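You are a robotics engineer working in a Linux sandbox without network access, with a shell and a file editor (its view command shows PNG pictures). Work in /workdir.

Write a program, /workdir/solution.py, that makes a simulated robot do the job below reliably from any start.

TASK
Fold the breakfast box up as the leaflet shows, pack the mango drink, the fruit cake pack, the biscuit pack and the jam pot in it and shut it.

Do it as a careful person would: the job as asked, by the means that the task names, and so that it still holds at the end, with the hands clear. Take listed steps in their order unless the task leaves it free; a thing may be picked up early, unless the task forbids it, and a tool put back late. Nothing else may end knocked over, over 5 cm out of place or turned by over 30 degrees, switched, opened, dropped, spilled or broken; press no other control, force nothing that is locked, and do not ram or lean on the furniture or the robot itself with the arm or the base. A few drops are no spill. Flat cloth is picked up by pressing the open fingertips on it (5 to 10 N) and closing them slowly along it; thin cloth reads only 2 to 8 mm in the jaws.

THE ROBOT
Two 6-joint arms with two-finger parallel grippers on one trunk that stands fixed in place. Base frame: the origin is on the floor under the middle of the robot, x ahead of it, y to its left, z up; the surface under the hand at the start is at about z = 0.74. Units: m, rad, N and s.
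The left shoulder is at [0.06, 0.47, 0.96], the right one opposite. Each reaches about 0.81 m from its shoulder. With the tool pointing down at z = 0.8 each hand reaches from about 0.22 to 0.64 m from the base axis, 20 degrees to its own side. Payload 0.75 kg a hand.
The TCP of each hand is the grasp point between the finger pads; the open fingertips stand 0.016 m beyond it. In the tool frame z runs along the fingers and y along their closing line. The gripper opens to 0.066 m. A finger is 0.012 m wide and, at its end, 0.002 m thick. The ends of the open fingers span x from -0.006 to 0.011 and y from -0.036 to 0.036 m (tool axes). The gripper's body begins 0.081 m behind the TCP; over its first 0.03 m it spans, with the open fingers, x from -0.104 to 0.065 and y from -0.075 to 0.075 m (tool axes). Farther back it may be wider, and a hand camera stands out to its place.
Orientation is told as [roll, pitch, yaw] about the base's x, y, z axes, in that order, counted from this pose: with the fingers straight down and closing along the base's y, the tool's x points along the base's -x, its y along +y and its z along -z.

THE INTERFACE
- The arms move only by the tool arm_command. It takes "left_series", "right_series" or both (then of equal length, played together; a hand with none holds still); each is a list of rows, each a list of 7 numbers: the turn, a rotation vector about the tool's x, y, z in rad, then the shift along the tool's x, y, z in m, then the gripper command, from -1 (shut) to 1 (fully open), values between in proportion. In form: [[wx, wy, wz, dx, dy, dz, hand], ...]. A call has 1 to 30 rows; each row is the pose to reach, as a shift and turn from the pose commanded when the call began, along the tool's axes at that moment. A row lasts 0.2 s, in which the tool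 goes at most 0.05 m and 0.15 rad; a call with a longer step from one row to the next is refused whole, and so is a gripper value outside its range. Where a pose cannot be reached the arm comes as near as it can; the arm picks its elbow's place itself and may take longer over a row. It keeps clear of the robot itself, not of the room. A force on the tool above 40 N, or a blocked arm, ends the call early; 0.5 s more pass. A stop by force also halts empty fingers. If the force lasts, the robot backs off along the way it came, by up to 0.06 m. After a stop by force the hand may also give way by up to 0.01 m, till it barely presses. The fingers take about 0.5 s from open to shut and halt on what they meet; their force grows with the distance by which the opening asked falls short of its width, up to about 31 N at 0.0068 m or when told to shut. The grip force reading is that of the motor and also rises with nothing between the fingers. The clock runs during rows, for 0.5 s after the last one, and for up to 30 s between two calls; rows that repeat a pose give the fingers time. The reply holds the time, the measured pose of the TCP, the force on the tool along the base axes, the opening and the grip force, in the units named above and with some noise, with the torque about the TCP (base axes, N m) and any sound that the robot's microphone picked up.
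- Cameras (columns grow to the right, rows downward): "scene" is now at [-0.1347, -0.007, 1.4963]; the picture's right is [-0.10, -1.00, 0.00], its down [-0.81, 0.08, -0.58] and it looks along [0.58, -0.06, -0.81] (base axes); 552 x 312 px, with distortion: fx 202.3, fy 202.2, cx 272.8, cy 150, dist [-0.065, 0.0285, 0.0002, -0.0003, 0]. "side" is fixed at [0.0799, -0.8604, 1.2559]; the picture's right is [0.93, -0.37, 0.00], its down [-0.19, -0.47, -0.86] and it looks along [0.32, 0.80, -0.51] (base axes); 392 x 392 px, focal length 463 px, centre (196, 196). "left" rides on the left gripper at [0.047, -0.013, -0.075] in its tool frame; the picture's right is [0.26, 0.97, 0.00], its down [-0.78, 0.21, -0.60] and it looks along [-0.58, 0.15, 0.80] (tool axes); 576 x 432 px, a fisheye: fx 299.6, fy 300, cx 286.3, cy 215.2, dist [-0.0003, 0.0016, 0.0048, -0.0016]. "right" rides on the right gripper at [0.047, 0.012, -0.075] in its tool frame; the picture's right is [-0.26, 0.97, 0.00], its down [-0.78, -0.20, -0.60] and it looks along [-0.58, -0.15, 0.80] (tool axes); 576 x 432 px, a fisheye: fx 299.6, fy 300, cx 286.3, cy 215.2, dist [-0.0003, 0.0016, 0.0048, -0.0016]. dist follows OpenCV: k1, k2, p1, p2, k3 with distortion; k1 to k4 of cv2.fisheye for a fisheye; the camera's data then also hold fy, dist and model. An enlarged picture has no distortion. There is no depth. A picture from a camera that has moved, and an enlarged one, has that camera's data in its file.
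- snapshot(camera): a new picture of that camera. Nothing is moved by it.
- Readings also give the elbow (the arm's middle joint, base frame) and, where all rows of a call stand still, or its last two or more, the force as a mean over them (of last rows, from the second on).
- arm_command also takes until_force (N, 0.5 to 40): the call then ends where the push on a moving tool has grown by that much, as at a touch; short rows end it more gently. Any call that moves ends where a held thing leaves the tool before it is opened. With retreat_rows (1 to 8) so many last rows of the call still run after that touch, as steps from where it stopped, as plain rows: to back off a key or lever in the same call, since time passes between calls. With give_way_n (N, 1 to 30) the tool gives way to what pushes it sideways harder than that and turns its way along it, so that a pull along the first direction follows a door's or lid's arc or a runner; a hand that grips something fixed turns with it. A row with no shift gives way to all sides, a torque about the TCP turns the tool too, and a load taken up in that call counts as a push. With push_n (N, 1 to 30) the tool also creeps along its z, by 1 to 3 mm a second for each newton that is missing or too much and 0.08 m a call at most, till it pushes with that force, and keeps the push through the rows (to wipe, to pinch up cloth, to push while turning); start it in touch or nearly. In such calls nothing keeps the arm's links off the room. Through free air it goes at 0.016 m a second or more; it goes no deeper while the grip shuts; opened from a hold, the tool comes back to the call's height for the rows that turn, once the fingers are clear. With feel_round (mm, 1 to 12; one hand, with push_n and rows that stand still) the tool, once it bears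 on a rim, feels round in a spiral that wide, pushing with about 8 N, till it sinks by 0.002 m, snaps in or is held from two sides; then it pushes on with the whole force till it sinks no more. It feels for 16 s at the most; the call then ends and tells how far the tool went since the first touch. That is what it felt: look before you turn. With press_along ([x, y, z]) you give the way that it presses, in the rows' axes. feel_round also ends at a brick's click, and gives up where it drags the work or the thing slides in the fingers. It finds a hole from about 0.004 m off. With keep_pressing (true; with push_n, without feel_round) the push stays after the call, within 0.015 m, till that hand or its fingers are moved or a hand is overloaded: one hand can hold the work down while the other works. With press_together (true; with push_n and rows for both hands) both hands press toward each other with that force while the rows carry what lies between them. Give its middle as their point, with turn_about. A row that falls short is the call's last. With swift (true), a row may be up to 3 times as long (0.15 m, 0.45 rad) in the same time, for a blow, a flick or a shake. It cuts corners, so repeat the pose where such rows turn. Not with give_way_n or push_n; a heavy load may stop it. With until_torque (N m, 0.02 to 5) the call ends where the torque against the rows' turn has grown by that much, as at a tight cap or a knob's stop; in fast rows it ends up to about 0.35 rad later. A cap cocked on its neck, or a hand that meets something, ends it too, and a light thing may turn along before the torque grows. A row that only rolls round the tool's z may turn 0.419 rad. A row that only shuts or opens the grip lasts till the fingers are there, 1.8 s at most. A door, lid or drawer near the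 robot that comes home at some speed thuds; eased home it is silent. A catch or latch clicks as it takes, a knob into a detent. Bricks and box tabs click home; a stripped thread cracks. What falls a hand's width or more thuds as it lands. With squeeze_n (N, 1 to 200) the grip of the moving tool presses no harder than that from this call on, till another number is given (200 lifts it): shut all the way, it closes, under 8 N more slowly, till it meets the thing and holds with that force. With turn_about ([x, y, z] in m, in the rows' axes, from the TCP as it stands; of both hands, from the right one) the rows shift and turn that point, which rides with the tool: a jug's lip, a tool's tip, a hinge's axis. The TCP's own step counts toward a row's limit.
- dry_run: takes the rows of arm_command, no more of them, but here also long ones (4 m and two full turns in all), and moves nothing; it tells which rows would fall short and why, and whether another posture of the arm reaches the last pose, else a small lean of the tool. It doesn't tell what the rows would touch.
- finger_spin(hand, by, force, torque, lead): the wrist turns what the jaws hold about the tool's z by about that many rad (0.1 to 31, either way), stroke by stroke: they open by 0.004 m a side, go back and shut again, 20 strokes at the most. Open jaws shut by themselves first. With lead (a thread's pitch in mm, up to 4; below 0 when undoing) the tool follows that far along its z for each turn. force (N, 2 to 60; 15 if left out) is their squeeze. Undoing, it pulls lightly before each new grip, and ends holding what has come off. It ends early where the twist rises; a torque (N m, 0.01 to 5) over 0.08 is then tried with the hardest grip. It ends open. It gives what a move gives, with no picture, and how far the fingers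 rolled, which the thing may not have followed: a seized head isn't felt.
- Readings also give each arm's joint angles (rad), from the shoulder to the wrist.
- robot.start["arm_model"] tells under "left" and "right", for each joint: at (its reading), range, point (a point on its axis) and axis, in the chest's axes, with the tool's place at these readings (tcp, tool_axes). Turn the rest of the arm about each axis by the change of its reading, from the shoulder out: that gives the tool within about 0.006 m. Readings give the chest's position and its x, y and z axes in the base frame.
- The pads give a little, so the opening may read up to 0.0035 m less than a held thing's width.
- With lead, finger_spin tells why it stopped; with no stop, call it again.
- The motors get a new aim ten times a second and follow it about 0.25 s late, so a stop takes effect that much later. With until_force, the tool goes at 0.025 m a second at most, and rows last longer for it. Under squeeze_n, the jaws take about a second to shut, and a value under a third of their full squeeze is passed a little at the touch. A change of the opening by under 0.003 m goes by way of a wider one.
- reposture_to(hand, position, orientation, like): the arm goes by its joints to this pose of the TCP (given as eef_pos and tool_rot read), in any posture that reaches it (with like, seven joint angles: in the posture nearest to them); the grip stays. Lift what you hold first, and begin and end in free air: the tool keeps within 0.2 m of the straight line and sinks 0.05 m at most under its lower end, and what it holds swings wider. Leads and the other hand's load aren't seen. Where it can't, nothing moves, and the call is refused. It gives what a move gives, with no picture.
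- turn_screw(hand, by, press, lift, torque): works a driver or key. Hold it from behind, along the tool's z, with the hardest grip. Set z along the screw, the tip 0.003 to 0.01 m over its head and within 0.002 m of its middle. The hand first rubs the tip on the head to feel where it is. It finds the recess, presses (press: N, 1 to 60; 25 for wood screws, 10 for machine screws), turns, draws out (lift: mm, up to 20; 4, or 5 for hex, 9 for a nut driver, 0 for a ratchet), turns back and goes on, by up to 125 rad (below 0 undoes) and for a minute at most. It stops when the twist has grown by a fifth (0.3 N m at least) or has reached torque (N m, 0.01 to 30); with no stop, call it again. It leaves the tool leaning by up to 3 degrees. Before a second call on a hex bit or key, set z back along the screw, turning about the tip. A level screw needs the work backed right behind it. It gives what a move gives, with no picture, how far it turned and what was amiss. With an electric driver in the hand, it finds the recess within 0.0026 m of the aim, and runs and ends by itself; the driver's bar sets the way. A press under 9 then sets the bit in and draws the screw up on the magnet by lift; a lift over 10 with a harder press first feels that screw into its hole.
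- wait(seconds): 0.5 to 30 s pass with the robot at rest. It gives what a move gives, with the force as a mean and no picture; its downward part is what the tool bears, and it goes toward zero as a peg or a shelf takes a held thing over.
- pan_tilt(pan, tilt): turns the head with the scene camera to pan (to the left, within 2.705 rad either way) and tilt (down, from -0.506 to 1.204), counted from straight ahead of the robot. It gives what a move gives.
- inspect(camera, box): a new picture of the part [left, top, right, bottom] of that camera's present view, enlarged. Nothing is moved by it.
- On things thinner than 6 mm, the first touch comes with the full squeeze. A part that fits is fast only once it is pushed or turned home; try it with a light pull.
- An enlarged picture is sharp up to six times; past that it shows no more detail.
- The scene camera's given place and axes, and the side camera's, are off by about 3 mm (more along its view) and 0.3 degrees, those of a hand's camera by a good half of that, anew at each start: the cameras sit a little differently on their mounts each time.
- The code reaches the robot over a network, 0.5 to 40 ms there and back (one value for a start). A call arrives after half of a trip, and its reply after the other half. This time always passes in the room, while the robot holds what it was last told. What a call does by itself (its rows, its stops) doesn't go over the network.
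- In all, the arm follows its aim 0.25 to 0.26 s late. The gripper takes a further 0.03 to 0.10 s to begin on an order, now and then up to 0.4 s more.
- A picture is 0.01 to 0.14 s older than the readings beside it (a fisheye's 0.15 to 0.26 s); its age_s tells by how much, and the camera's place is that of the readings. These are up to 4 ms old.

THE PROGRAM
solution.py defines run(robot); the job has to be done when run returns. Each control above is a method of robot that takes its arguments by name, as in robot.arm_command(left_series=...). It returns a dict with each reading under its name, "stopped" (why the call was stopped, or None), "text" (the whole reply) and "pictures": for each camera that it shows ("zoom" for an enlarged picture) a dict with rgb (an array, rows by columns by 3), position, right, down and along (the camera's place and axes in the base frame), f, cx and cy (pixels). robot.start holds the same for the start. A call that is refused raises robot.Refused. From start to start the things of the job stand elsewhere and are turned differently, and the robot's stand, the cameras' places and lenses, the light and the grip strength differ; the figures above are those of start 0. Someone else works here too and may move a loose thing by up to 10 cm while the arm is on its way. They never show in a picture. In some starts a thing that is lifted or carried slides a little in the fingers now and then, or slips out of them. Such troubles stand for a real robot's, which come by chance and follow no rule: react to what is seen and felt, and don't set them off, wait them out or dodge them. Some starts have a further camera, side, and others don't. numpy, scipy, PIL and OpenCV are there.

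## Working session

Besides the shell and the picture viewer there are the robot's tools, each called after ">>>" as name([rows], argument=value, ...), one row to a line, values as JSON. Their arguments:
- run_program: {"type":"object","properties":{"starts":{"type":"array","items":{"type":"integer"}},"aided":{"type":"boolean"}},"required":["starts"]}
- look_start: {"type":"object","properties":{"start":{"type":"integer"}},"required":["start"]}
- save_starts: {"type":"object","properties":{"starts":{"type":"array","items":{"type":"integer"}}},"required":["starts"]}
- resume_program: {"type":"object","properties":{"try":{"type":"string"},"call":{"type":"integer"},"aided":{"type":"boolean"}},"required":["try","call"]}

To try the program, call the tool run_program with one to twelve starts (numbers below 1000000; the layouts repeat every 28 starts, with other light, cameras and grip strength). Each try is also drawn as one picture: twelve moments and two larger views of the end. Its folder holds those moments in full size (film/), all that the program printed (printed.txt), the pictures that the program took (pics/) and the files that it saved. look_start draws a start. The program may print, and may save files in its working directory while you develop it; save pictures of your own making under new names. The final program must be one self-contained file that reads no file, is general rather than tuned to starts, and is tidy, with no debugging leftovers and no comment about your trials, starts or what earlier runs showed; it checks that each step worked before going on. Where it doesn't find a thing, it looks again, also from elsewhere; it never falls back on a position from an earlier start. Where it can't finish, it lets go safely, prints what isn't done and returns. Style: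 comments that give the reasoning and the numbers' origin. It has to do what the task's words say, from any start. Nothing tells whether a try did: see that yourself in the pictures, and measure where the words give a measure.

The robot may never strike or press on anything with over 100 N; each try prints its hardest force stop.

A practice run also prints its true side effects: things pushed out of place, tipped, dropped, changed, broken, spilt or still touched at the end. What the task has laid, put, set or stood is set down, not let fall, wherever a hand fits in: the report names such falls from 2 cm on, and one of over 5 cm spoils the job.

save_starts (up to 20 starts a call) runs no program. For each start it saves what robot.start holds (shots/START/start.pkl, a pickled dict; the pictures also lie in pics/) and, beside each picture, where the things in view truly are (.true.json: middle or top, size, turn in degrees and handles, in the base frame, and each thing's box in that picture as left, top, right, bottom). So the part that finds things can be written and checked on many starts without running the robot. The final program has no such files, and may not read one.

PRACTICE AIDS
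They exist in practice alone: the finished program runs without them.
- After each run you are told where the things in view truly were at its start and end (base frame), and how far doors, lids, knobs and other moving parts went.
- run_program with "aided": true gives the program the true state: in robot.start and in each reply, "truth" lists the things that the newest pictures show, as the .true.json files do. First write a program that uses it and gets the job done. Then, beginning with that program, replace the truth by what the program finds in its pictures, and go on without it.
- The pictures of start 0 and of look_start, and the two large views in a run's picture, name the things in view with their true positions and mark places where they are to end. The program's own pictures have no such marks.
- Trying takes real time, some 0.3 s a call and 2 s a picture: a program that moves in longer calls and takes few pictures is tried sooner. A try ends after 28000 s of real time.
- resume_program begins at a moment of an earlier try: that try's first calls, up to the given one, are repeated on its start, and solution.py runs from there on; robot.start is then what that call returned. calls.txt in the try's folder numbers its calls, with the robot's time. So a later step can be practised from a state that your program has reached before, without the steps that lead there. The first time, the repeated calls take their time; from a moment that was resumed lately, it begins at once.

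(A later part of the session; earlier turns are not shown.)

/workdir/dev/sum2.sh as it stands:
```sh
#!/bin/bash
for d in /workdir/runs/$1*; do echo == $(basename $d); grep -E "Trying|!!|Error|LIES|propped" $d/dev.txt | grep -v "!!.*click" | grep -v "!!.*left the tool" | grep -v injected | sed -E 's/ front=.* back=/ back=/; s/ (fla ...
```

```bash
cd /workdir && ls && wc -l src/*.py && dev/sum2.sh 066 | cut -c1-220 | head -150
```

```text
__pycache__
dev
keep
last.sh
mk.sh
pics
runs
shots
solution.py
src
start0
  225 src/a_motion.py
   84 src/b_box.py
  167 src/c_sight.py
   93 src/d_items.py
  163 src/e_job.py
  317 src/f_fold.py
  186 src/g_lid.py
  244 src/h_pack.py
   79 src/i_job.py
   10 src/j_run.py
 1568 total
== 066_start60
T: ABORT has front.
T: ABORT flat.
propped 393 690.0 r [  0.5 146.1 222.1] F [4. 4. 2.] 0.0 back=65? lid=10.4
== 066_start63
T: ABORT far back ear.
T: ABORT has lid.
T: ABORT flap in.
== 066_start64
T: ABORT up.
T: ABORT flat.
propped 398 710.7 r [  1.2 146.3 222.6] F [5. 4. 3.] 0.0 back=66? lid=9.9
== 066_start66
T: ABORT bent.
   !! 238 row 10 (left hand): the force on the tool passed its limit at 40 N (the readings are from after the stop) 
T: stopped in row 10 (left hand): the force on the tool passed its limit at 40 N (the readings are from after the stop).
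   !! 257 row 7 (left hand): the force on the tool passed its limit at 40 N (the readings are from after the stop) 
T: stopped in row 7 (left hand): the force on the tool passed its limit at 40 N (the readings are from after the stop).
   !! 291 row 14 (left hand): the force on the tool passed its limit at 40 N (the readings are from after the stop) 
T: stopped in row 14 (left hand): the force on the tool passed its limit at 40 N (the readings are from after the stop).
T: the tabs do not click into their slots.
      4 T: the front wall is not between the fingers.
experiment:1660 work:1548 attempt:1527 seat_tabs:1036 grip_wall:1018 expect_card:853 Error Failed('the front wall is not between t
== 066_start67
T: ABORT rolled.
T: ABORT upright.
      4 T: the lid is not between the fingers.
experiment:1660 work:1548 attempt:1527 raise_lid:1071 expect_card:853 Error Failed('the lid is not between the fingers')
== 066_start69
T: ABORT backed.
T: ABORT has flap.
T: ABORT astride.
== 066_start70
T: ABORT straight.
T: ABORT pinched.
T: ABORT flat.
propped 422 758.6 r [  0.9 146.  222. ] F [5. 3. 3.] 0.0 back=65? lid=10.1
== 066_start73
T: ABORT over.
T: the left hand cannot reach [ 0.425 -0.043  0.812] [0.935  1.2569 0.2093 0.0182 1.594  0.0965].
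T: the left hand cannot reach [ 0.424 -0.043  0.812] [0.9353 1.2569 0.2093 0.0182 1.5941 0.0968].
T: the left hand cannot reach [ 0.424 -0.043  0.812] [0.9351 1.2568 0.2093 0.0182 1.5941 0.0966].
T: the left hand cannot reach [ 0.424 -0.043  0.812] [0.9352 1.2568 0.2093 0.0182 1.5941 0.0967].
experiment:1660 work:1548 attempt:1527 fold_side:858 slide:791 travel:630 move:182 Error Failed('the left hand cannot reach [ 0.42
```

```bash
cd /workdir && cat src/f_fold.py
```

```text
HEEL = (-5, 0, 0)
X, Y = np.eye(3)[:2]
# Where the blank lies while each side is folded: ahead, toward its front (m) and turned (degrees).
PLACES = {'far': (0.374, 0.062, 10), 'near': (0.445, 0.04, 0), 'packing': (0.395, 0.02, 0)}


def spin(axis, degrees):
    return turn(axis, np.radians(degrees))


class Folder(Bench):
    def way(self, arm):
        """Toward this arm's shoulder along the box's y."""
        return 1 if arm is self.rear else -1

    def pressing(self, arm, x, y, z=CARD, force=0, heading=-85, lean=-25):
        heading *= self.way(arm)
        R = hand(heading) @ spin(Y, -lean)
        return self.at((x, y, z), R, 0, HEEL, -UP * force)

    def hold(self, arm, x, y, force, standby=0, **style):
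        other = self.other(arm)
        self.travel({arm: [self.pressing(arm, x, y, z, f, **style) for z, f in ((12, 0), (CARD, 0), (CARD, force))],
                     other: [self.at((0, 260 * self.way(other), 100), hand(standby))]})

    def place(self, x, y, turned):
        """The box's pose with the middle of its base x ahead and y toward its front, turned by so many degrees."""
        box = self.box
        yaw = np.radians(90 + (90 + turned) * box.mirror)
        return np.array([x, y * box.mirror, yaw + np.round((box.pose[2] - yaw) / (2 * np.pi)) * 2 * np.pi])

    def slide(self, goal, leeway=1):
        """Drags the blank to this pose under a fingertip of each hand, in short strokes, as the fingers slip on it."""
        box = self.box

        def finger(arm, spot, pose, force=0, up=0):
            tip = box.point((*spot, CARD + up), pose)
            return tip, hand(105 * arm.side, -5, 8 * arm.side), 0.0, -UP * force

        def ease(arm, spot):
            ends = [finger(arm, spot, pose) for pose in (box.pose, box.pose + stroke)]
            ahead = ends[0][0][0]
            x, y, _ = box.local(0.25 * ends[0][0] + 0.75 * ends[1][0])
            on_card = min(80 - abs(x), y + 197, 356 - y) / 70
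            on_table = 10 * (ahead - box.point((0, 70, 0))[0]) + 0.3
            return (min(0.15, on_card, on_table, 2 * (0.58 - ahead), *(arm.margin(*end[:2]) for end in ends))
                    + abs(spot[1]) / 1e4 - abs(spot[0]) / 1e5)

        for attempt in range(14):
            missing = goal - box.pose
            self.note('missing', np.round(missing * [1000, 1000, 57.3]))
            if (abs(missing) < leeway * np.array([0.005, 0.008, 0.03])).all():
                return
            stroke = missing * min(1.2, 0.07 / (np.linalg.norm(missing[:2]) + 0.25 * abs(missing[2])))
            chosen = {arm: max(((x, y) for x in range(-60, 61, 20) for y in (-175, -120, -60, 120, 180, 240, 300, 335)
                                if y * self.way(arm) > 0), key=lambda spot: ease(arm, spot)) for arm in self.arms}
            self.travel({arm: [finger(arm, spot, box.pose, force, up) for force, up in ((0, 10), (0, 0), (10, 0))]
                         for arm, spot in chosen.items()}, height=15 if attempt and not any(box.angles.values()) else 90)
            paths = {}
            for arm, spot in chosen.items():
                paths[arm] = [finger(arm, spot, box.pose + stroke * u, 10) for u in (0.25, 0.5, 0.75, 1)]
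                drag = 5 * unit(paths[arm][-1][0] - paths[arm][0][0])
                paths[arm] = [(tip, R, gap, push + drag) for tip, R, gap, push in paths[arm]]
            self.move(paths, step=0.012)
            self.move({arm: [self.raised(arm, 15)] for arm in self.arms})
            search_box(box, self.look_around(), box.pose[2] + stroke[2] * np.linspace(0, 1, 6))
            self.locate()
        raise Failed('the box does not slide')

    def other(self, arm):
        return self.fore if arm is self.rear else self.rear

    def lift_edge(self, arm, name, crease, edge, along, heading, push):
        """Raises a flat panel to 72 degrees; returns the spot of the finger that it then leans on."""
        _, hinge, way, _ = PANELS[crease]
        edge, inward = np.array([*edge, 0.0]), -np.array([*way, 0.0])
        radius = np.dot(edge[:2] - hinge, way)
        upright = hand(heading)
        corner, face = upright.T @ (5 * along - 33 * inward), upright.T @ (-33 * inward)

        def axes(lean, pitch, yaw):
            return (spin(np.cross(along, inward), yaw) @ spin(np.cross(inward, UP), lean)
                    @ spin(np.cross(along, UP), pitch) @ upright)

        def walk(depth, z, lean=11, pitch=-3, yaw=12, share=1.0, down=0):
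            return self.at(edge + depth * inward + (floor + z) * UP, axes(lean, pitch, yaw), OPEN, corner,
                           inward * share * push - UP * down)

        floor, lift = 0, (4.5, 3, 6)[self.tries % 3]
        self.travel({arm: [walk(-7.5, 50, share=0)] * 2}, height=self.headroom())
        self.locate(arm)
        self.move({arm: [walk(-7.5, z, share=0) for z in (8, 3)] + [walk(-7.5, 0, share=0, down=3)]})
        self.move({arm: [walk(1, 0, share=0.1, down=4), walk(1, 0, down=3), walk(1, 0, down=2)]}, step=0.005)
        self.say(arm, 'felt', corner)
        floor = np.clip(self.where(arm, corner)[2], -3, 1.5)
        self.move({arm: [walk(1, 0.55 * lift, pitch=8), walk(1, lift, pitch=20)]}, swing=0.06)
        self.move({arm: [walk(1, lift, 13, 20, -4), walk(1, lift, 22, 20, -8)]}, swing=0.06)
        self.say(arm, 'hooked', corner)
        self.move({arm: [walk(1 + radius * (1 - np.cos(a)), radius * np.sin(a), 22, 20, -8)
                         for a in np.radians([14, 21, 28])]}, step=0.004)
        self.say(arm, 'arc', corner)
        path = []
        for angle, over, lean, pitch, share in ((36, 6, 22, 15, 0.8), (46, 12, 22, 10, 0.6), (58, 17, 20, 5, 0.5),
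                                                (72, 18, 15, 0, 0.4)):
            R = axes(lean, pitch, -0.4 * pitch)
            tip = self.box.folded(name, edge, **{crease: angle}) + R[:, 2] * over
            path.append(self.at(tip, R, OPEN, face, inward * share * push))
        self.move({arm: path}, step=0.008)
        self.say(arm, 'up', face)
        return face

    def settle(self, arm, rows=0):
        for _ in range(2):
            self.move({arm: [(*arm.aim, arm.gap, arm.push + (arm.aim[0] - arm.tip) * 700)]}, hold=rows)

    def expect_card(self, arm, name):
        self.say(arm, 'has ' + name)
        if arm.opening < 0.001:
            raise Failed(f'the {name} is not between the fingers')

    def fold_side(self, side):
        s, name, arm = SIDES[side], side + ' side', self.fore
        y, (ahead, aside, turned) = -62, PLACES[side]
        self.slide(self.place(ahead - 0.014 * (self.tries % 2), aside, turned))
        self.hold(self.rear, -15, 38, 26, standby=-60 * s)
        face = self.lift_edge(arm, name, name, (146.5 * s, y), -s * Y, -90 * s, 10)

        def behind(angle, radius=38, force=0):
            point, normal = self.box.underside(name, ((96.5 + radius) * s, y), **{name: angle})
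            return self.at(point, hand(-90 * s, 0, -12), OPEN, face, normal * force)

        self.move({arm: [behind(92, force=5)]}, step=0.015)
        self.box.angles[name] = 88
        self.locate(creases=[name])
        self.move({arm: [behind(112, force=6), behind(131, force=6)]}, step=0.015)
        self.settle(arm, 10)
        self.say(arm, 'over', face)
        self.box.angles[name] = 128
        self.confirm([self.box_view()], f'the {name} still lies flat', **{name: 0})
        self.move({arm: [behind(95), behind(62), behind(62, 70)]}, step=0.02)
        self.box.angles[name] = 75

    def fold_ear(self, arm, side):
        s, w = SIDES[side], self.way(arm)
        name = side + (' back ear' if arm is self.rear else ' front ear')
        R = self.stirring(arm, s)

        def behind(angle, force=0, up=0):
            point, normal = self.box.underside(name, ((96.5 + 42) * s, (88 + 36) * w), **{name: angle})
            return self.at(point - 7 * normal + up * UP, R, spot=(0, 0, -12), push=normal * force)

        self.travel({arm: [behind(-25, up=50)] * 2})
        self.locate(arm)
        self.move({arm: [behind(-25)] + [behind(a, 2) for a in range(0, 151, 15)]}, step=0.012)
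        self.settle(arm, 10)
        self.say(arm, name)
        self.move({arm: [behind(a) for a in (120, 90, 65)] + [behind(65, up=50)] * 2}, step=0.02)
        self.box.angles.update({name: 86, side + ' side': 66})
        self.confirm(self.locate(arm), f'the {name} still stands out', **{name: 0})

    def fold_ears(self, side):
        if self.tries or side == 'near':
            self.slide(self.place(*PLACES[side]), leeway=1.5)
            self.hold(self.rear, -15, 38, 24)
        self.fold_ear(self.fore, side)
        self.hold(self.fore, -15, -60, 12, 30)
        self.fold_ear(self.rear, side)
        self.straighten(side)

    def straighten(self, side):
        s, name, arm = SIDES[side], side + ' side', self.rear

        def behind(angle, up=0, force=0):
            point, normal = self.box.underside(name, (146.5 * s, 76), **{name: angle})
            return self.at(point + 8 * s * X + up * UP, self.stirring(arm, s), spot=(0, 0, -10), push=normal * force)

        self.move({arm: [behind(52, 50), behind(52), behind(70), behind(92, force=3)]}, step=0.02, hold=2)
        self.say(arm, 'straight')
        self.move({arm: [behind(72, 12), behind(60, 45)]}, step=0.015)
        self.box.angles[name] = 75

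    def stirring(self, arm, s):
        w = self.way(arm)
        return hand(45, 16, 22) if s < 0 < w else hand(30 * w, 0, 17 * w)

    def bracing(self, side, z=CARD, force=0, shut=0.0, out=0):
        s, upright = SIDES[side], hand(-90)
        lean = 12 if s > 0 else 25
        gap = OPEN + shut * (34 * np.cos(np.radians(lean)) + 48.5 * np.sin(np.radians(lean)) - 8 - OPEN)
        return self.at(((64 + out) * s, 40, z), spin(Y, -s * lean) @ spin(X, -20) @ upright, gap,
                       upright.T @ (-s * gap / 2, 5, 0), -UP * force)

    def brace(self, side):
        self.move({arm: [self.raised(arm, 100)] for arm in self.arms})
        self.locate(creases=['far side', 'near side'])
        self.slide(self.place(*PLACES['near']), leeway=5)
        self.travel({self.rear: [self.bracing(side, 8, out=12), self.bracing(side, 8), self.bracing(side), self.bracing(side, force=22)],
                     self.fore: [self.at((0, -260, 100), hand(0))]}, height=self.headroom())
        self.move({self.rear: [self.bracing(side, force=22, shut=u / 6) for u in range(1, 7) for _ in range(2)]})
        self.box.angles[side + ' side'] = 90
        self.say(self.rear, 'braced')
        self.locate(creases=[side + ' side'])
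        self.note('side', self.box.angles[side + ' side'])
        if self.box.angles[side + ' side'] < 78:
            raise Failed('the far side does not stand upright')

    def fold_front(self):
        arm = self.fore
        self.brace('far')
        self.lift_edge(arm, 'inner', 'front', (0, -197), X, 0, 9)

        def clamp(front, bend, gap=0):
            point, normal = self.box.underside('inner', (0, -142.5), front=front, top=bend, inner=0)
            return self.at(point + normal * max(gap, CARD) / 2, hand(0, 0, front + bend - 90), gap)

        self.move({arm: [clamp(74, 2, gap) for gap in np.linspace(1000 * arm.gap, 16, 5)]}, step=0.02)
        self.settle(arm)
        self.move({arm: [(*clamp(74, 2, gap)[:3], arm.push) for gap in (11, 6, 0)]}, hold=2)
        self.expect_card(arm, 'front')
        snug = arm.opening
        self.move({arm: [clamp(*state) for state in ((68, 22), (52, 45), (32, 70), (18, 88), (12, 98))]}, step=0.01, swing=0.08)
        lost = np.clip(14000 * (arm.opening - snug), 0, 14)
        self.move({arm: [clamp(7, 103 + lost)]}, swing=0.08, hold=12)
        self.say(arm, 'bent')
        self.move({arm: [clamp(28, 78), clamp(48, 42), clamp(48, 42, 16)]}, step=0.015, hold=1)
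        self.say(arm, 'back')
        tip, R = arm.aim
        self.move({arm: [(tip, R, 0.05), (tip - 0.065 * R[:, 2], R, 0.066)]})
        self.box.angles.update(front=37, top=48)

    def roll_front(self):
        arm = self.fore

        def behind(y, z, force=0):
            return self.at((0, y, z), hand(0, 0, -45), 42, (0, 21, 0), Y * force)

        def over(bend, force, radius=35, backing=10):
            lean = np.interp(bend, (72, 95, 120, 160), (29, 24, 16, -10))
            point, _ = self.box.underside('inner', (0, -149.5 - radius), front=90, top=min(bend, 85), inner=max(bend - 85, 0))
            gap = 3.5 * round((point[1] + 92) / np.cos(np.radians(lean)) / 3.5)
            point[1] = gap * np.cos(np.radians(lean)) - 92
            return self.at(point, hand(0, 0, -lean), gap, (0, -gap / 2, 0), backing * Y - force * UP)

        if self.tries:
            self.brace('far')
        self.travel({arm: [behind(-192, 39)]}, height=100)
        self.locate(creases=['front', 'top'])
        self.move({arm: [behind(y, 42, force) for y, force in ((-135, 1), (-116, 2), (-105, 4), (-92, 10))]}, step=0.012)
        self.say(arm, 'backed', (0, 21, 0))
        self.move({arm: [over(95, 6)]}, step=0.008, hold=2)
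        self.say(arm, (95, 6))
        self.move({arm: [over(72, 0, backing=13)]}, step=0.008, hold=2)
        self.say(arm, (72, 0), (0, 500 * arm.opening, 0))
        if self.where(arm, (0, 500 * arm.opening, 0))[1] < -97:
            raise Failed('the front wall has fallen back')
        bend = 95
        for _ in range(10):
            self.move({arm: [over(bend + 12, 14)]}, step=0.008, hold=5)
            _, y, z = self.where(arm, (0, -500 * arm.opening, 0))
            bend = 90 + np.degrees(np.arctan2(55 - z, y + 84))
            self.say(arm, round(bend), (0, -500 * arm.opening, 0))
            if bend > 120:
                break
        self.move({arm: [over(145, 3, 38), over(155, 0, 41), over(160, 0, 41)]}, step=0.004, hold=3)
        self.say(arm, 'rolled', (0, -500 * arm.opening, 0))
        self.move({arm: [self.at((0, -86, 14), hand(0, 0, 8), push=4 * UP)]}, hold=5)
        self.say(arm, 'pinched')
        if arm.opening > 0.027:
            raise Failed('the inner wall does not come down')
        self.box.angles.update({'front': 90, 'top': 82, 'inner': 98, 'near side': 89, 'far side': 89,
                                'near front ear': 90, 'far front ear': 90})

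    def on_wall(self, z=20, gap=0, tilt=0, force=0):
        R, pivot = spin(X, tilt), np.array([0, -93, 0])
        return self.at(pivot + R @ (0, 5, z), R @ hand(0), gap, push=-force * UP)

    def grip_wall(self):
        arm = self.fore
        self.travel({arm: [self.on_wall(90, 44)], self.rear: self.parked(self.rear)}, height=self.headroom())
        if self.astray:
            self.reset()
        self.locate(arm, creases=['back'])
        self.move({arm: [self.on_wall(20, 44), self.on_wall()]}, hold=3)
        self.expect_card(arm, 'front wall')

    def press_home(self):
        arm = self.fore

        def on_top(z, force=0):
            return self.at((0, -87, z), hand(-90, 0, 8), 44, push=-force * UP)

        self.move({arm: [self.on_wall(z, 44) for z in (20, 20, 20, 80)] + [on_top(90)]}, hold=1)
        self.locate(arm, creases=['back'])
        self.move({arm: [on_top(55), on_top(55, 24)]}, hold=12)
        self.say(arm, 'home')
        self.move({arm: [on_top(55), on_top(90)]})
        self.say(arm, 'free')

    def seat_tabs(self):
        arm = self.fore
        if self.tries:
            self.grip_wall()
        else:
            self.move({arm: [self.on_wall(24)]}, hold=2)
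            self.move({self.rear: [self.bracing('far', 6, 0, 1)] + [self.bracing('far', z) for z in (6, 6, 90)]
                       + [self.at((0, 300, 120), hand(0))]})
        for force in (18, 20, 22):
            self.move({arm: [self.on_wall(24, 4), self.on_wall(18, 4, force=8), self.on_wall(14, 4, force=force)]}, step=0.004, hold=3)
            self.say(arm, 'seated')
            self.move({arm: [self.on_wall(14, 4), self.on_wall(14, 4), self.on_wall(14, 13), self.on_wall(24, 13)]}, hold=1)
            if self.clicks >= 2:
                break
        self.press_home()
        if self.clicks < 2:
            raise Failed('the tabs do not click into their slots')
```

```bash
cd /workdir && cat runs/066_start73/dev.txt | cut -c1-200 | head -60; cat dev/e19.py
```

```text
   calibrated (1701, 0.18)
MARK calibrate1 23 22.5  err[ 3.3 -2.2 -0.2]
   see jam p 1.5 [ 310. -238.  173.]  err [2. 0.] -90 tilt 0
   see biscu 2.7 [ 306. -379.  250.]  err [2. 1.] 1 tilt 0
   see mango 2.8 [404. 461. -48.]  err [ 4. -6.] 1 tilt 0
   see fruit 2.5 [440. 334.  52.]  err [ 4. -5.] 0 tilt 0
   located (216, 0.012)
MARK take_stock2 30 29.1  err[ 3.4 -2.1 -0.2]
   plan (17.2, 'right', (66.0, 330, 0, 0), (180, 0))
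   see jam p 1.7 [ 310. -240.  308.]  err [ 2. -2.] 46 tilt 0
   see jam p 1.7 [ 311. -240.  248.]  err [ 3. -2.] -14 tilt 0
gripped 36 40.7 r [181.5 227.8   5.1] F [-2. -1.  8.] 40.5  err[ 3.2 -2.2 -0.1]
put 39 46.6 r [124.2 455.1   7.2] F [-3.  0.  2.] 40.5  err[ 3.4 -2.1 -0.2]
   see jam p 1.6 [ 394. -460.  308.]  err [ 3. -2.] 8 tilt 0
MARK set_aside3 42 49.5  err[ 3.4 -2.1 -0.2]
   plan (15.9, 'right', (66.0, 180, -10, 0), (180, -10))
   see biscu 6.1 [ 304. -378.  245.]  err [0. 2.] -4 tilt 0
   see biscu 6.2 [ 304. -378.  244.]  err [-0.  2.] -5 tilt 0
gripped 49 62.3 r [205.9 361.3   6. ] F [-0. -0.  2.] 44.4  err[ 3.3 -2.2 -0.2]
put 53 71.1 r [  5.6 471.2   5.8] F [-1. -1.  3.] 44.4  err[ 3.4 -2.1 -0.2]
   see biscu 3.2 [ 518. -461.   -0.]  err [ 1. -2.] 0 tilt 0
MARK set_aside4 56 74.4  err[ 3.4 -2.1 -0.2]
MARK set_aside5 56 74.4  err[ 3.4 -2.1 -0.2]
   plan (13.9, 'left', (66.0, 180, 0, 0), (180, 0))
   see fruit 3.1 [442. 335.  51.]  err [ 6. -4.] -1 tilt 0
   see fruit 2.7 [443. 335.  52.]  err [ 7. -4.] 0 tilt 0
gripped 62 84.8 l [ -27.5 -331.1    6.3] F [-0.  1.  5.] 49.6  err[ 3.1 -2.2 -0.3]
put 65 90.7 l [-107.7 -354.     6.1] F [-2.  1.  3.] 49.6  err[ 3.2 -2.1 -0.3]
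   see fruit 2.3 [516. 371. 180.]  err [ 6. -5.] 0 tilt 0
MARK set_aside6 68 93.6  err[ 3.2 -2.1 -0.3]
   missing [-13.  34.  -8.]
   located (177, 0.01)
   missing [ 3.  2. -0.]
   located (212, 0.01)
felt 80 116.0 l [145.8 -64.3  -1.4] F [13. -8.  5.] 66.0  err[ 2.2 -0.9 -0.2]
hooked 82 120.3 l [148.  -61.7   1. ] F [ 5.  6. -4.] 66.0  err[ 1.8 -0.9 -0.2]
arc 83 122.0 l [145.7 -61.7  14.9] F [10. -1. -8.] 66.0 sideR=16.5 err[ 1.3 -1.1  0.1]
up 84 124.2 l [105.6 -63.6  30.6] F [-5.  7. -3.] 65.8 sideR=4.6 err[ 0.7 -1.4  0.5]
   located (122, 0.01)
over 89 132.5 l [ 70.6 -59.4  29.8] F [ 0. -2.  1.] 65.8 sideR=4.6 err[ 3.4 -2.3 -0.3]
Trying again: ABORT over.
   missing [-20. 155. 178.]
Trying again: the left hand cannot reach [ 0.425 -0.043  0.812] [0.935  1.2569 0.2093 0.0182 1.594  0.0965].
   missing [ -6. 155. 178.]
Trying again: the left hand cannot reach [ 0.424 -0.043  0.812] [0.9353 1.2569 0.2093 0.0182 1.5941 0.0968].
   missing [-20. 155. 178.]
Trying again: the left hand cannot reach [ 0.424 -0.043  0.812] [0.9351 1.2568 0.2093 0.0182 1.5941 0.0966].
   missing [ -6. 155. 178.]
Trying again: the left hand cannot reach [ 0.424 -0.043  0.812] [0.9352 1.2568 0.2093 0.0182 1.5941 0.0967].
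   missing [-20. 155. 178.]
experiment:1660 work:1548 attempt:1527 fold_side:858 slide:791 travel:630 move:182 Error Failed('the left hand cannot reach [ 0.424 -0.043  0.812] [0.9352 1.2568 0.2093 0.0182 1.5941 0.0967]')
PLAN=[(['up'],'flat'),(['over','has near wing'],'astride'),(['bent'],'flat'),(['rolled','upright'],'flap in'),(['has front'],'flat'),(['backed','has flap'],'astride'),(['straight','pinched'],'flat'),(['far back ear','has lid'],'flap in')]
class T(Job):
    def say(s,arm=None,tag='',spot=(0,0,0)):
        say(s,arm,tag,spot)
        if tag in s.aborts: s.aborts.remove(tag); raise Failed(f'ABORT {tag}')
    def shut_lid(s):
        if 'flat' in s.aborts:
            s.aborts.remove('flat'); s.travel({s.rear:[s.at((0,260,z),hand(0)) for z in (120,5)]+[s.at((0,260,5),hand(0))]*15},height=170)
            s.move({s.rear:[s.raised(s.rear,150)]}); raise Failed('ABORT flat')
        Job.shut_lid(s)
def experiment(robot):
    j=T(robot); a,b=PLAN[int(re.search(r'start(\d+)',os.getcwd()).group(1))%8]; j.aborts=a+[b]; j.work(); j.box_view(); mark(j,'shut')
```

```bash
cd /workdir && cat src/a_motion.py src/e_job.py
```

```text
import re

import numpy as np
import cv2
from scipy.optimize import least_squares
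from scipy.spatial.transform import Rotation as Rot

DOWN = np.diag([-1.0, 1.0, -1.0])
UP = np.array([0.0, 0.0, 1.0])
JOINTS = [0, 1, 3, 4, 5, 6]
TIP = np.array([0.002, 0.0, 0.016])
UPPER, BEND, FORE, HAND = np.hypot(0.3, 0.05955), np.arctan2(0.05955, 0.3), 0.3, 0.2
Q_LOW = np.array([-2.9, -1.7, 0.5, -2.9, 0.25, -2.9])
Q_HIGH = np.array([2.9, 1.12, 2.95, 2.9, 2.08, 2.9])
STIFF = np.array([250.0, 265.0, 227.0, 78.0, 70.0, 10.0])


def unit(v):
    v = np.asarray(v, float)
    return v / np.linalg.norm(v)


def turn(axis, angle):
    x, y, z = axis
    k = np.array([[0, -z, y], [z, 0, -x], [-y, x, 0]], float)
    return np.eye(3) + np.sin(angle) * k + (1 - np.cos(angle)) * k @ k


def rotvec(R):
    return Rot.from_matrix(R).as_rotvec()


def rotmat(w):
    return Rot.from_rotvec(w).as_matrix()


def tilted(along):
    """The least turn that takes straight down to this direction."""
    axis = np.cross(-UP, unit(along))
    return rotmat(axis / np.sinc(np.arccos(np.clip(-unit(along)[2], -1, 1)) / np.pi))


class Failed(Exception):
    pass


class OutOfReach(Failed):
    pass


class Arm:
    def __init__(self, name, reply):
        self.name = name
        self.side = 1 if name == 'left' else -1
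        self.shoulder = np.array([0.06, 0.47 * self.side, 0.96])
        self.offset = np.zeros(6)
        self.read(reply)
        self.cmd = self.fk(self.q - np.eye(6)[1] * 0.012)
        self.aim_q = self.q.copy()
        self.slack = np.zeros(6)
        self.push = np.zeros(3)
        self.gap = 0.066
        self.aim = (self.p + self.R @ TIP, self.R)

    def read(self, reply):
        n = self.name
        self.q = self.ik(np.array(reply[n + '_eef_pos']),
                         Rot.from_euler('xyz', reply[n + '_tool_rot']).as_matrix() @ DOWN)
        self.p, self.R = self.fk(self.q + self.offset)
        self.force = np.array(reply[n + '_contact_force'])
        self.opening = reply[n + '_finger_gap']
        self.tip = self.p + self.R @ TIP

    def fk(self, q):
        s = -self.side
        A = turn(UP, s * q[0])
        reach = UPPER * np.sin(q[1] + BEND) + FORE * np.sin(q[1] + q[2])
        rise = UPPER * np.cos(q[1] + BEND) + FORE * np.cos(q[1] + q[2])
        R = A @ turn((0, 1, 0), q[1] + q[2]) @ turn(UP, s * q[3]) @ turn((0, 1, 0), q[4]) @ turn(UP, s * q[5])
        return self.shoulder + A @ [reach, 0, rise] + HAND * R[:, 2], R

    def ik(self, p, R):
        s = -self.side
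        w = p - HAND * R[:, 2] - self.shoulder
        heading, d = np.arctan2(w[1], w[0]), np.linalg.norm(w)
        elbow = np.arccos(np.clip((d * d - UPPER ** 2 - FORE ** 2) / (2 * UPPER * FORE), -1, 1))
        lean = np.arccos(w[2] / d) - np.arctan2(FORE * np.sin(elbow), UPPER + FORE * np.cos(elbow))
        W = (turn(UP, heading) @ turn((0, 1, 0), lean + elbow)).T @ R
        return np.array([s * heading, lean - BEND, elbow + BEND, s * np.arctan2(W[1, 2], W[0, 2]),
                         np.arccos(np.clip(W[2, 2], -1, 1)), s * np.arctan2(W[2, 1], -W[2, 0])])

    def jacobian(self, q):
        p, R = self.fk(q)
        moved = [self.fk(q + d) for d in np.eye(6) * 1e-6]
        return np.array([np.r_[p2 - p + (R2 - R) @ TIP, rotvec(R2 @ R.T)] for p2, R2 in moved]).T / 1e-6

    def lead(self, q):
        a, b = UPPER * np.sin(q[1] + BEND), FORE * np.sin(q[1] + q[2])
        sag = np.array([0, 68 * a + 52 * b - 5, 16 - 52 * a - 28 * b, 0, 34 * a + 11 * b - 9, 0])
        band = np.array([3, 9 + 26 * a + 20 * b, 7, 3, 4.5, 3])
        return (band * self.slack - sag) / 1000

    def halt(self, forget):
        """After a stop the robot aims at where the arm is."""
        self.slack = np.zeros(6)
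        self.cmd = self.fk(self.q + self.lead(self.q))
        if forget:
            self.aim, self.aim_q, self.push = (self.tip, self.R), self.q, np.zeros(3)

    def joints_for(self, tip, R):
        return self.ik(tip - R @ TIP, R) - self.offset

    def turning(self, start, end, shares):
        """Tool axes between two poses: the fingers swing the short way, and roll the way that the wrist can."""
        rolls = []
        for tip, R in (start, end):
            outward = tip - self.shoulder
            x, y, _ = tilted(R[:, 2]).T @ R[:, 0]
            bearing = np.arctan2(outward[1], outward[0])
            rolls.append(bearing + (np.arctan2(y, x) - bearing) % (2 * np.pi) - np.pi)
        return [tilted(start[1][:, 2] * (1 - u) + end[1][:, 2] * u) @ turn(UP, rolls[0] * (1 - u) + rolls[1] * u) @ DOWN
                for u in shares]

    def margin(self, tip, R):
        q = self.joints_for(tip, R)
        return min((q - Q_LOW).min(), (Q_HIGH - q).min())


class Body:
    clicks = 0

    def __init__(self, robot):
        self.robot = robot
        self.reply = robot.start
        self.arms = [Arm(n, robot.start) for n in ('left', 'right')]
        self.left, self.right = self.arms
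        self.astray = True

    def call(self, name, **args):
        try:
            self.reply = getattr(self.robot, name)(**args)
        except self.robot.Refused as refusal:
            for arm in self.arms:
                arm.halt(forget=True)
            self.astray = name != 'reposture_to'
            raise Failed(f'the robot refuses: {refusal}') from None
        self.clicks += str(self.reply.get('heard')).count('click')
        for arm in self.arms:
            arm.read(self.reply)
        return self.reply

    def reset(self):
        """Rows count from the robot's last command, which it does not tell; a move by the joints fixes it exactly."""
        for arm in self.arms:
            p, R = arm.cmd
            self.call('reposture_to', hand=arm.name, position=p.tolist(), like=np.insert(arm.ik(p, R), 2, 0).tolist(),
                      orientation=Rot.from_matrix(R @ DOWN).as_euler('xyz').tolist())
        self.astray = False

    def move(self, paths, step=0.035, swing=0.11, hold=0, carrying=False, **options):
        """paths: {arm: [(tip, R, gap[, push]), ...]}"""
        rows = {arm: [] for arm in paths}
        last = {arm: (*arm.aim, arm.gap, arm.push) for arm in paths}
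        for k in range(max(map(len, paths.values()))):
            goal = {arm: (*path[min(k, len(path) - 1)], np.zeros(3))[:4] for arm, path in paths.items()}
            n = 1
            for arm, (p, R, _, push) in goal.items():
                p0, R0, _, push0 = last[arm]
                ramp = np.linalg.norm(push - push0) / 10
                n = max(n, np.linalg.norm(p - p0) / step + ramp, np.linalg.norm(rotvec(R0.T @ R)) / swing + ramp)
            n = int(np.ceil(n - 1e-6))
            for arm, (p, R, gap, push) in goal.items():
                p0, R0, _, push0 = last[arm]
                w = rotvec(R0.T @ R)
                rows[arm] += [(p0 + (p - p0) * u, R0 @ rotmat(w * u), gap, push0 + (push - push0) * u)
                              for u in np.arange(1, n + 1) / n]
            last = goal
        for arm in rows:
            rows[arm] += rows[arm][-1:] * hold
            for p, R, *_ in rows[arm]:
                if arm.margin(p, R) < 0:
                    raise Failed(f'the {arm.name} hand cannot reach {p.round(3)} {arm.joints_for(p, R)}')
        orders = []
        for row in zip(*rows.values()):
            orders.append({arm: (*arm.cmd, arm.gap) for arm in self.arms})
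            for arm, (tip, R, gap, push) in zip(rows, row):
                q = arm.joints_for(tip, R)
                arm.slack = np.clip(arm.slack + (q - arm.aim_q) / 0.001, -1, 1)
                arm.aim, arm.aim_q, arm.gap, arm.push = (tip, R), q, gap, push
                orders[-1][arm] = *arm.fk(q + arm.lead(q) + arm.jacobian(q)[:3].T @ push / STIFF), gap
        moving = list(rows)
        while orders:
            done = self.send(moving, orders, options)
            stopped = self.reply['stopped'] or next((key for key in self.reply if 'out of reach' in key), None)
            if stopped:
                moving, self.astray = self.arms, True
                harmless = 'left the tool' in stopped and not carrying
                for arm in self.arms:
                    arm.halt(forget=not harmless)
                if not harmless:
                    raise (OutOfReach if 'out of reach' in stopped else Failed)(stopped.split(';')[0])
                row = re.search(r'row (\d+)', stopped)
                done = done[:int(row.group(1))] if row else done
                orders = orders[min(done[-1], len(orders) - 1):]
            else:
                orders = orders[done[-1] + 1:]
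        return self.reply

    def send(self, arms, orders, options):
        """Plays as many of the orders as fit one call; returns which order each of its rows belongs to."""
        series, belongs = {arm: [] for arm in arms}, []
        origin = {arm: arm.cmd for arm in arms}
        for k, order in enumerate(orders):
            steps = {arm: (order[arm][0] - arm.cmd[0], rotvec(arm.cmd[1].T @ order[arm][1])) for arm in arms}
            n = 1 + int(max(max(np.linalg.norm(shift) / 0.048, np.linalg.norm(w) / 0.135) for shift, w in steps.values()))
            if belongs and len(belongs) + n > 20:
                break
            belongs += [k] * n
            for arm, (shift, w) in steps.items():
                (p0, R0), (p, R), grip = origin[arm], arm.cmd, float(np.clip(order[arm][2] / 0.033 - 1, -1, 1))
                series[arm] += [[*rotvec(R0.T @ R @ rotmat(w * u)).tolist(), *(R0.T @ (p + shift * u - p0)).tolist(), grip]
                                for u in np.arange(1, n + 1) / n]
                arm.cmd = order[arm][:2]
        self.call('arm_command', **{arm.name + '_series': rows for arm, rows in series.items()}, **options)
        return belongs


def hand(heading, lean_x=0.0, lean_y=0.0):
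    """Tool axes: fingers down, the camera's side toward heading, the wrist leant toward x and y (all in degrees)."""
    c, s = np.cos(np.radians(heading)), np.sin(np.radians(heading))
    return rotmat(np.radians([-lean_y, lean_x, 0])) @ np.array([[c, s, 0], [s, -c, 0], [0, 0, -1]])


OPEN = 66.0
SCENE_SPREAD = [0.003, 0.003, 0.005, 0.005, 0.005, 0.005]
MOUNT_SPREAD = [0.0017, 0.0017, 0.0025, 0.003, 0.003, 0.003]
JOINT_SPREAD = [0.012, 0.008, 0.012, 0.025, 0.03, 0.05]
PLAY_SPREAD = [0.0006, 0.0006, 0.0006, 0.002, 0.002, 0.002]


def loose(values, spreads):
    return [(values, k, spread) for k, spread in enumerate(spreads)]


class Bench(Body):
    def __init__(self, robot):
        super().__init__(robot)
        self.box = Box()
        self.items = breakfast()
        self.mounts = {name: np.zeros(6) for name in ('scene', 'left', 'right')}
        self.scene = None
        self.tries = 0
        self.fore, self.rear = self.arms

    def free(self, arm, x, y, z, heading=180, lean_x=0, lean_y=0, gap=OPEN):
        """A waypoint in the base frame, given for the left arm and mirrored for the right one."""
        s = arm.side
        return np.array([x, y * s, z]), hand(heading * s, lean_x, lean_y * s), gap / 1000

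    def at(self, mm, R, gap=0.0, spot=(0, 0, 0), push=(0, 0, 0)):
        """A waypoint in the box's frame for a spot of the hand (tool axes, from between the fingertips)."""
        B = self.box.axes()
        return self.box.point(mm - R @ spot), B @ R * [1, self.box.mirror, 1], gap / 1000, B @ push

    def where(self, arm, spot=(0, 0, 0)):
        return self.box.local(arm.tip + arm.R @ np.multiply(spot, [1, self.box.mirror, 1]) / 1000)

    def above(self, arm, waypoint, z):
        """The waypoint raised to z mm over the table, or as near to that as the arm gets."""
        tip, R, gap = waypoint[:3]
        rises = np.arange(TABLE + z / 1000 - tip[2], 0, -0.005)
        return tip + next((rise for rise in rises if arm.margin(tip + rise * UP, R) > 0), 0) * UP, R, gap

    def raised(self, arm, z):
        return self.above(arm, (*arm.aim, arm.gap), z)

    def travel(self, goals, height=90):
        """Up, across and down to each hand's first waypoint, then on through its others."""
        paths = {}
        for arm, path in goals.items():
            start, (end, R, gap) = self.raised(arm, height), self.above(arm, path[0], height)
            q0, q1 = arm.joints_for(*start[:2]), arm.joints_for(end, R)
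            across = [(start[0] + (end - start[0]) * u, arm.fk(q0 + (q1 - q0) * u + arm.offset)[1], gap)
                      for u in (0.25, 0.5, 0.75, 1)]
            paths[arm] = [start] + across + path
        self.move(paths)

    def headroom(self):
        return max(90, (np.concatenate(self.box.rims())[:, 2].max() - TABLE) * 1000 + 30)

    def parked(self, arm):
        return [self.free(arm, 0.36, 0.45, 0.93)]

    def park(self):
        self.travel({arm: self.parked(arm) for arm in self.arms}, height=self.headroom())
        if self.astray:
            self.reset()

    def hand_view(self, arm):
        return View(self.robot.snapshot(camera=arm.name)['pictures'][arm.name], self.mounts[arm.name], arm)

    def head_view(self, points):
        uv = self.scene.project(points)
        limit = np.array(self.scene.shape[::-1]) - 1.0
        frame = np.r_[np.clip(uv.min(0) - 8, 0, limit - 20), np.clip(uv.max(0) + 8, 20, limit)]
        return View(self.robot.inspect(camera='scene', box=frame.tolist())['pictures']['zoom'], self.mounts['scene'])

    def box_view(self):
        return self.head_view(np.concatenate(self.box.rims()))

    def look_around(self):
        self.scene = View(self.robot.snapshot(camera='scene')['pictures']['scene'], self.mounts['scene'])
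        return self.scene

    def box_unknowns(self):
        return loose(self.box.pose, (0.03, 0.03, 0.15))

    def find_box(self):
        """Searches the whole table, and again with the head turned if the box does not show."""
        box = self.box

        def likeness(state):
            box.pose[:2] = 0.4, 0
            box.angles['back'], box.angles['lid'] = state
            return search_box(box, self.scene, np.radians(np.arange(0, 360, 6)))

        # Once the lid has been raised it may have been pressed down, or have sprung open half folded.
        states = [(box.angles['back'], box.angles['lid'])]
        if box.angles['back']:
            states += [(4, 0), (14, 0), (24, 0), (20, 35), (45, 45)]
        for pan in (0.0, 0.35, -0.35):
            self.call('pan_tilt', pan=pan, tilt=0.95)
            self.call('wait', seconds=0.5)
            self.look_around()
            score, area = likeness(max(states, key=likeness))
            if score > 0.5 * area:
                fit(box, [self.scene], self.box_unknowns(), (6, 4, 3))
                return
        raise Failed('the box is not to be seen')

    def calibrate(self):
        self.park()
        self.find_box()
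        views = [self.box_view()]
        for pose in ((0.47, 0.25, 0.87, 110, 15, 0), (0.42, 0.17, 0.85, 90, 0, 20), (0.34, 0.19, 0.86, 100, -8, -12),
                     (0.33, 0.14, 0.85, 175, -12, 5), (0.43, 0.15, 0.87, 235, 5, 12)):
            self.move({arm: [self.free(arm, *pose)] for arm in self.arms}, hold=2)
            views += [self.hand_view(arm) for arm in self.arms]
        views.append(self.box_view())
        unknowns = self.box_unknowns() + loose(self.mounts['scene'], SCENE_SPREAD)
        for arm in self.arms:
            unknowns += loose(arm.offset, JOINT_SPREAD) + loose(self.mounts[arm.name], MOUNT_SPREAD)
        for view in views[1:-1]:
            unknowns += loose(view.play, PLAY_SPREAD)
        count, error = fit(self.box, views, unknowns, (45, 45, 30, 20, 12, 8, 6, 5, 5))
        self.note('calibrated', (count, round(error, 2)))
        agreed = count > 900 and error < 0.4
        for values in (*self.mounts.values(), self.left.offset, self.right.offset):
            values *= agreed
        for arm in self.arms:
            arm.read(self.reply)
            p, R = arm.fk(arm.aim_q + arm.offset)
            arm.aim = p + R @ TIP, R
        if not agreed:
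            raise Failed('the cameras do not agree on where the blank lies')
        self.box.mirror = -1 if np.cos(self.box.pose[2]) > 0 else 1
        self.fore, self.rear = self.arms[::self.box.mirror]

    def locate(self, *arms, creases=()):
        views = [self.box_view()] + [self.hand_view(arm) for arm in arms]
        unknowns = self.box_unknowns()
        fit(self.box, views[:1], unknowns, (20, 12, 8))
        unknowns += [(self.box.angles, name, 15.0) for name in creases]
        if arms:
            unknowns += loose(views[0].play, [0.002] * 2 + [0.001] * 3 + [0.01])
        count, _ = fit(self.box, views, unknowns, (20, 12, 8, 5, 5))
        self.note('located', (count, round(float(views[0].bare(self.box)), 3)))
        if count < 30 or views[0].bare(self.box) > 0.08:
            raise Failed('the box is not where it was')
        return views

    def confirm(self, views, complaint, **otherwise):
        """Fails if there is card where the box would have it only with the other angles."""
        card, area = sum(view.doubt(self.box, otherwise) for view in views)
        self.note('doubt', (otherwise, round(card), round(area)))
        if card > 0.2 * area + 30:
            self.box.angles.update(otherwise)
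            raise Failed(complaint)
```

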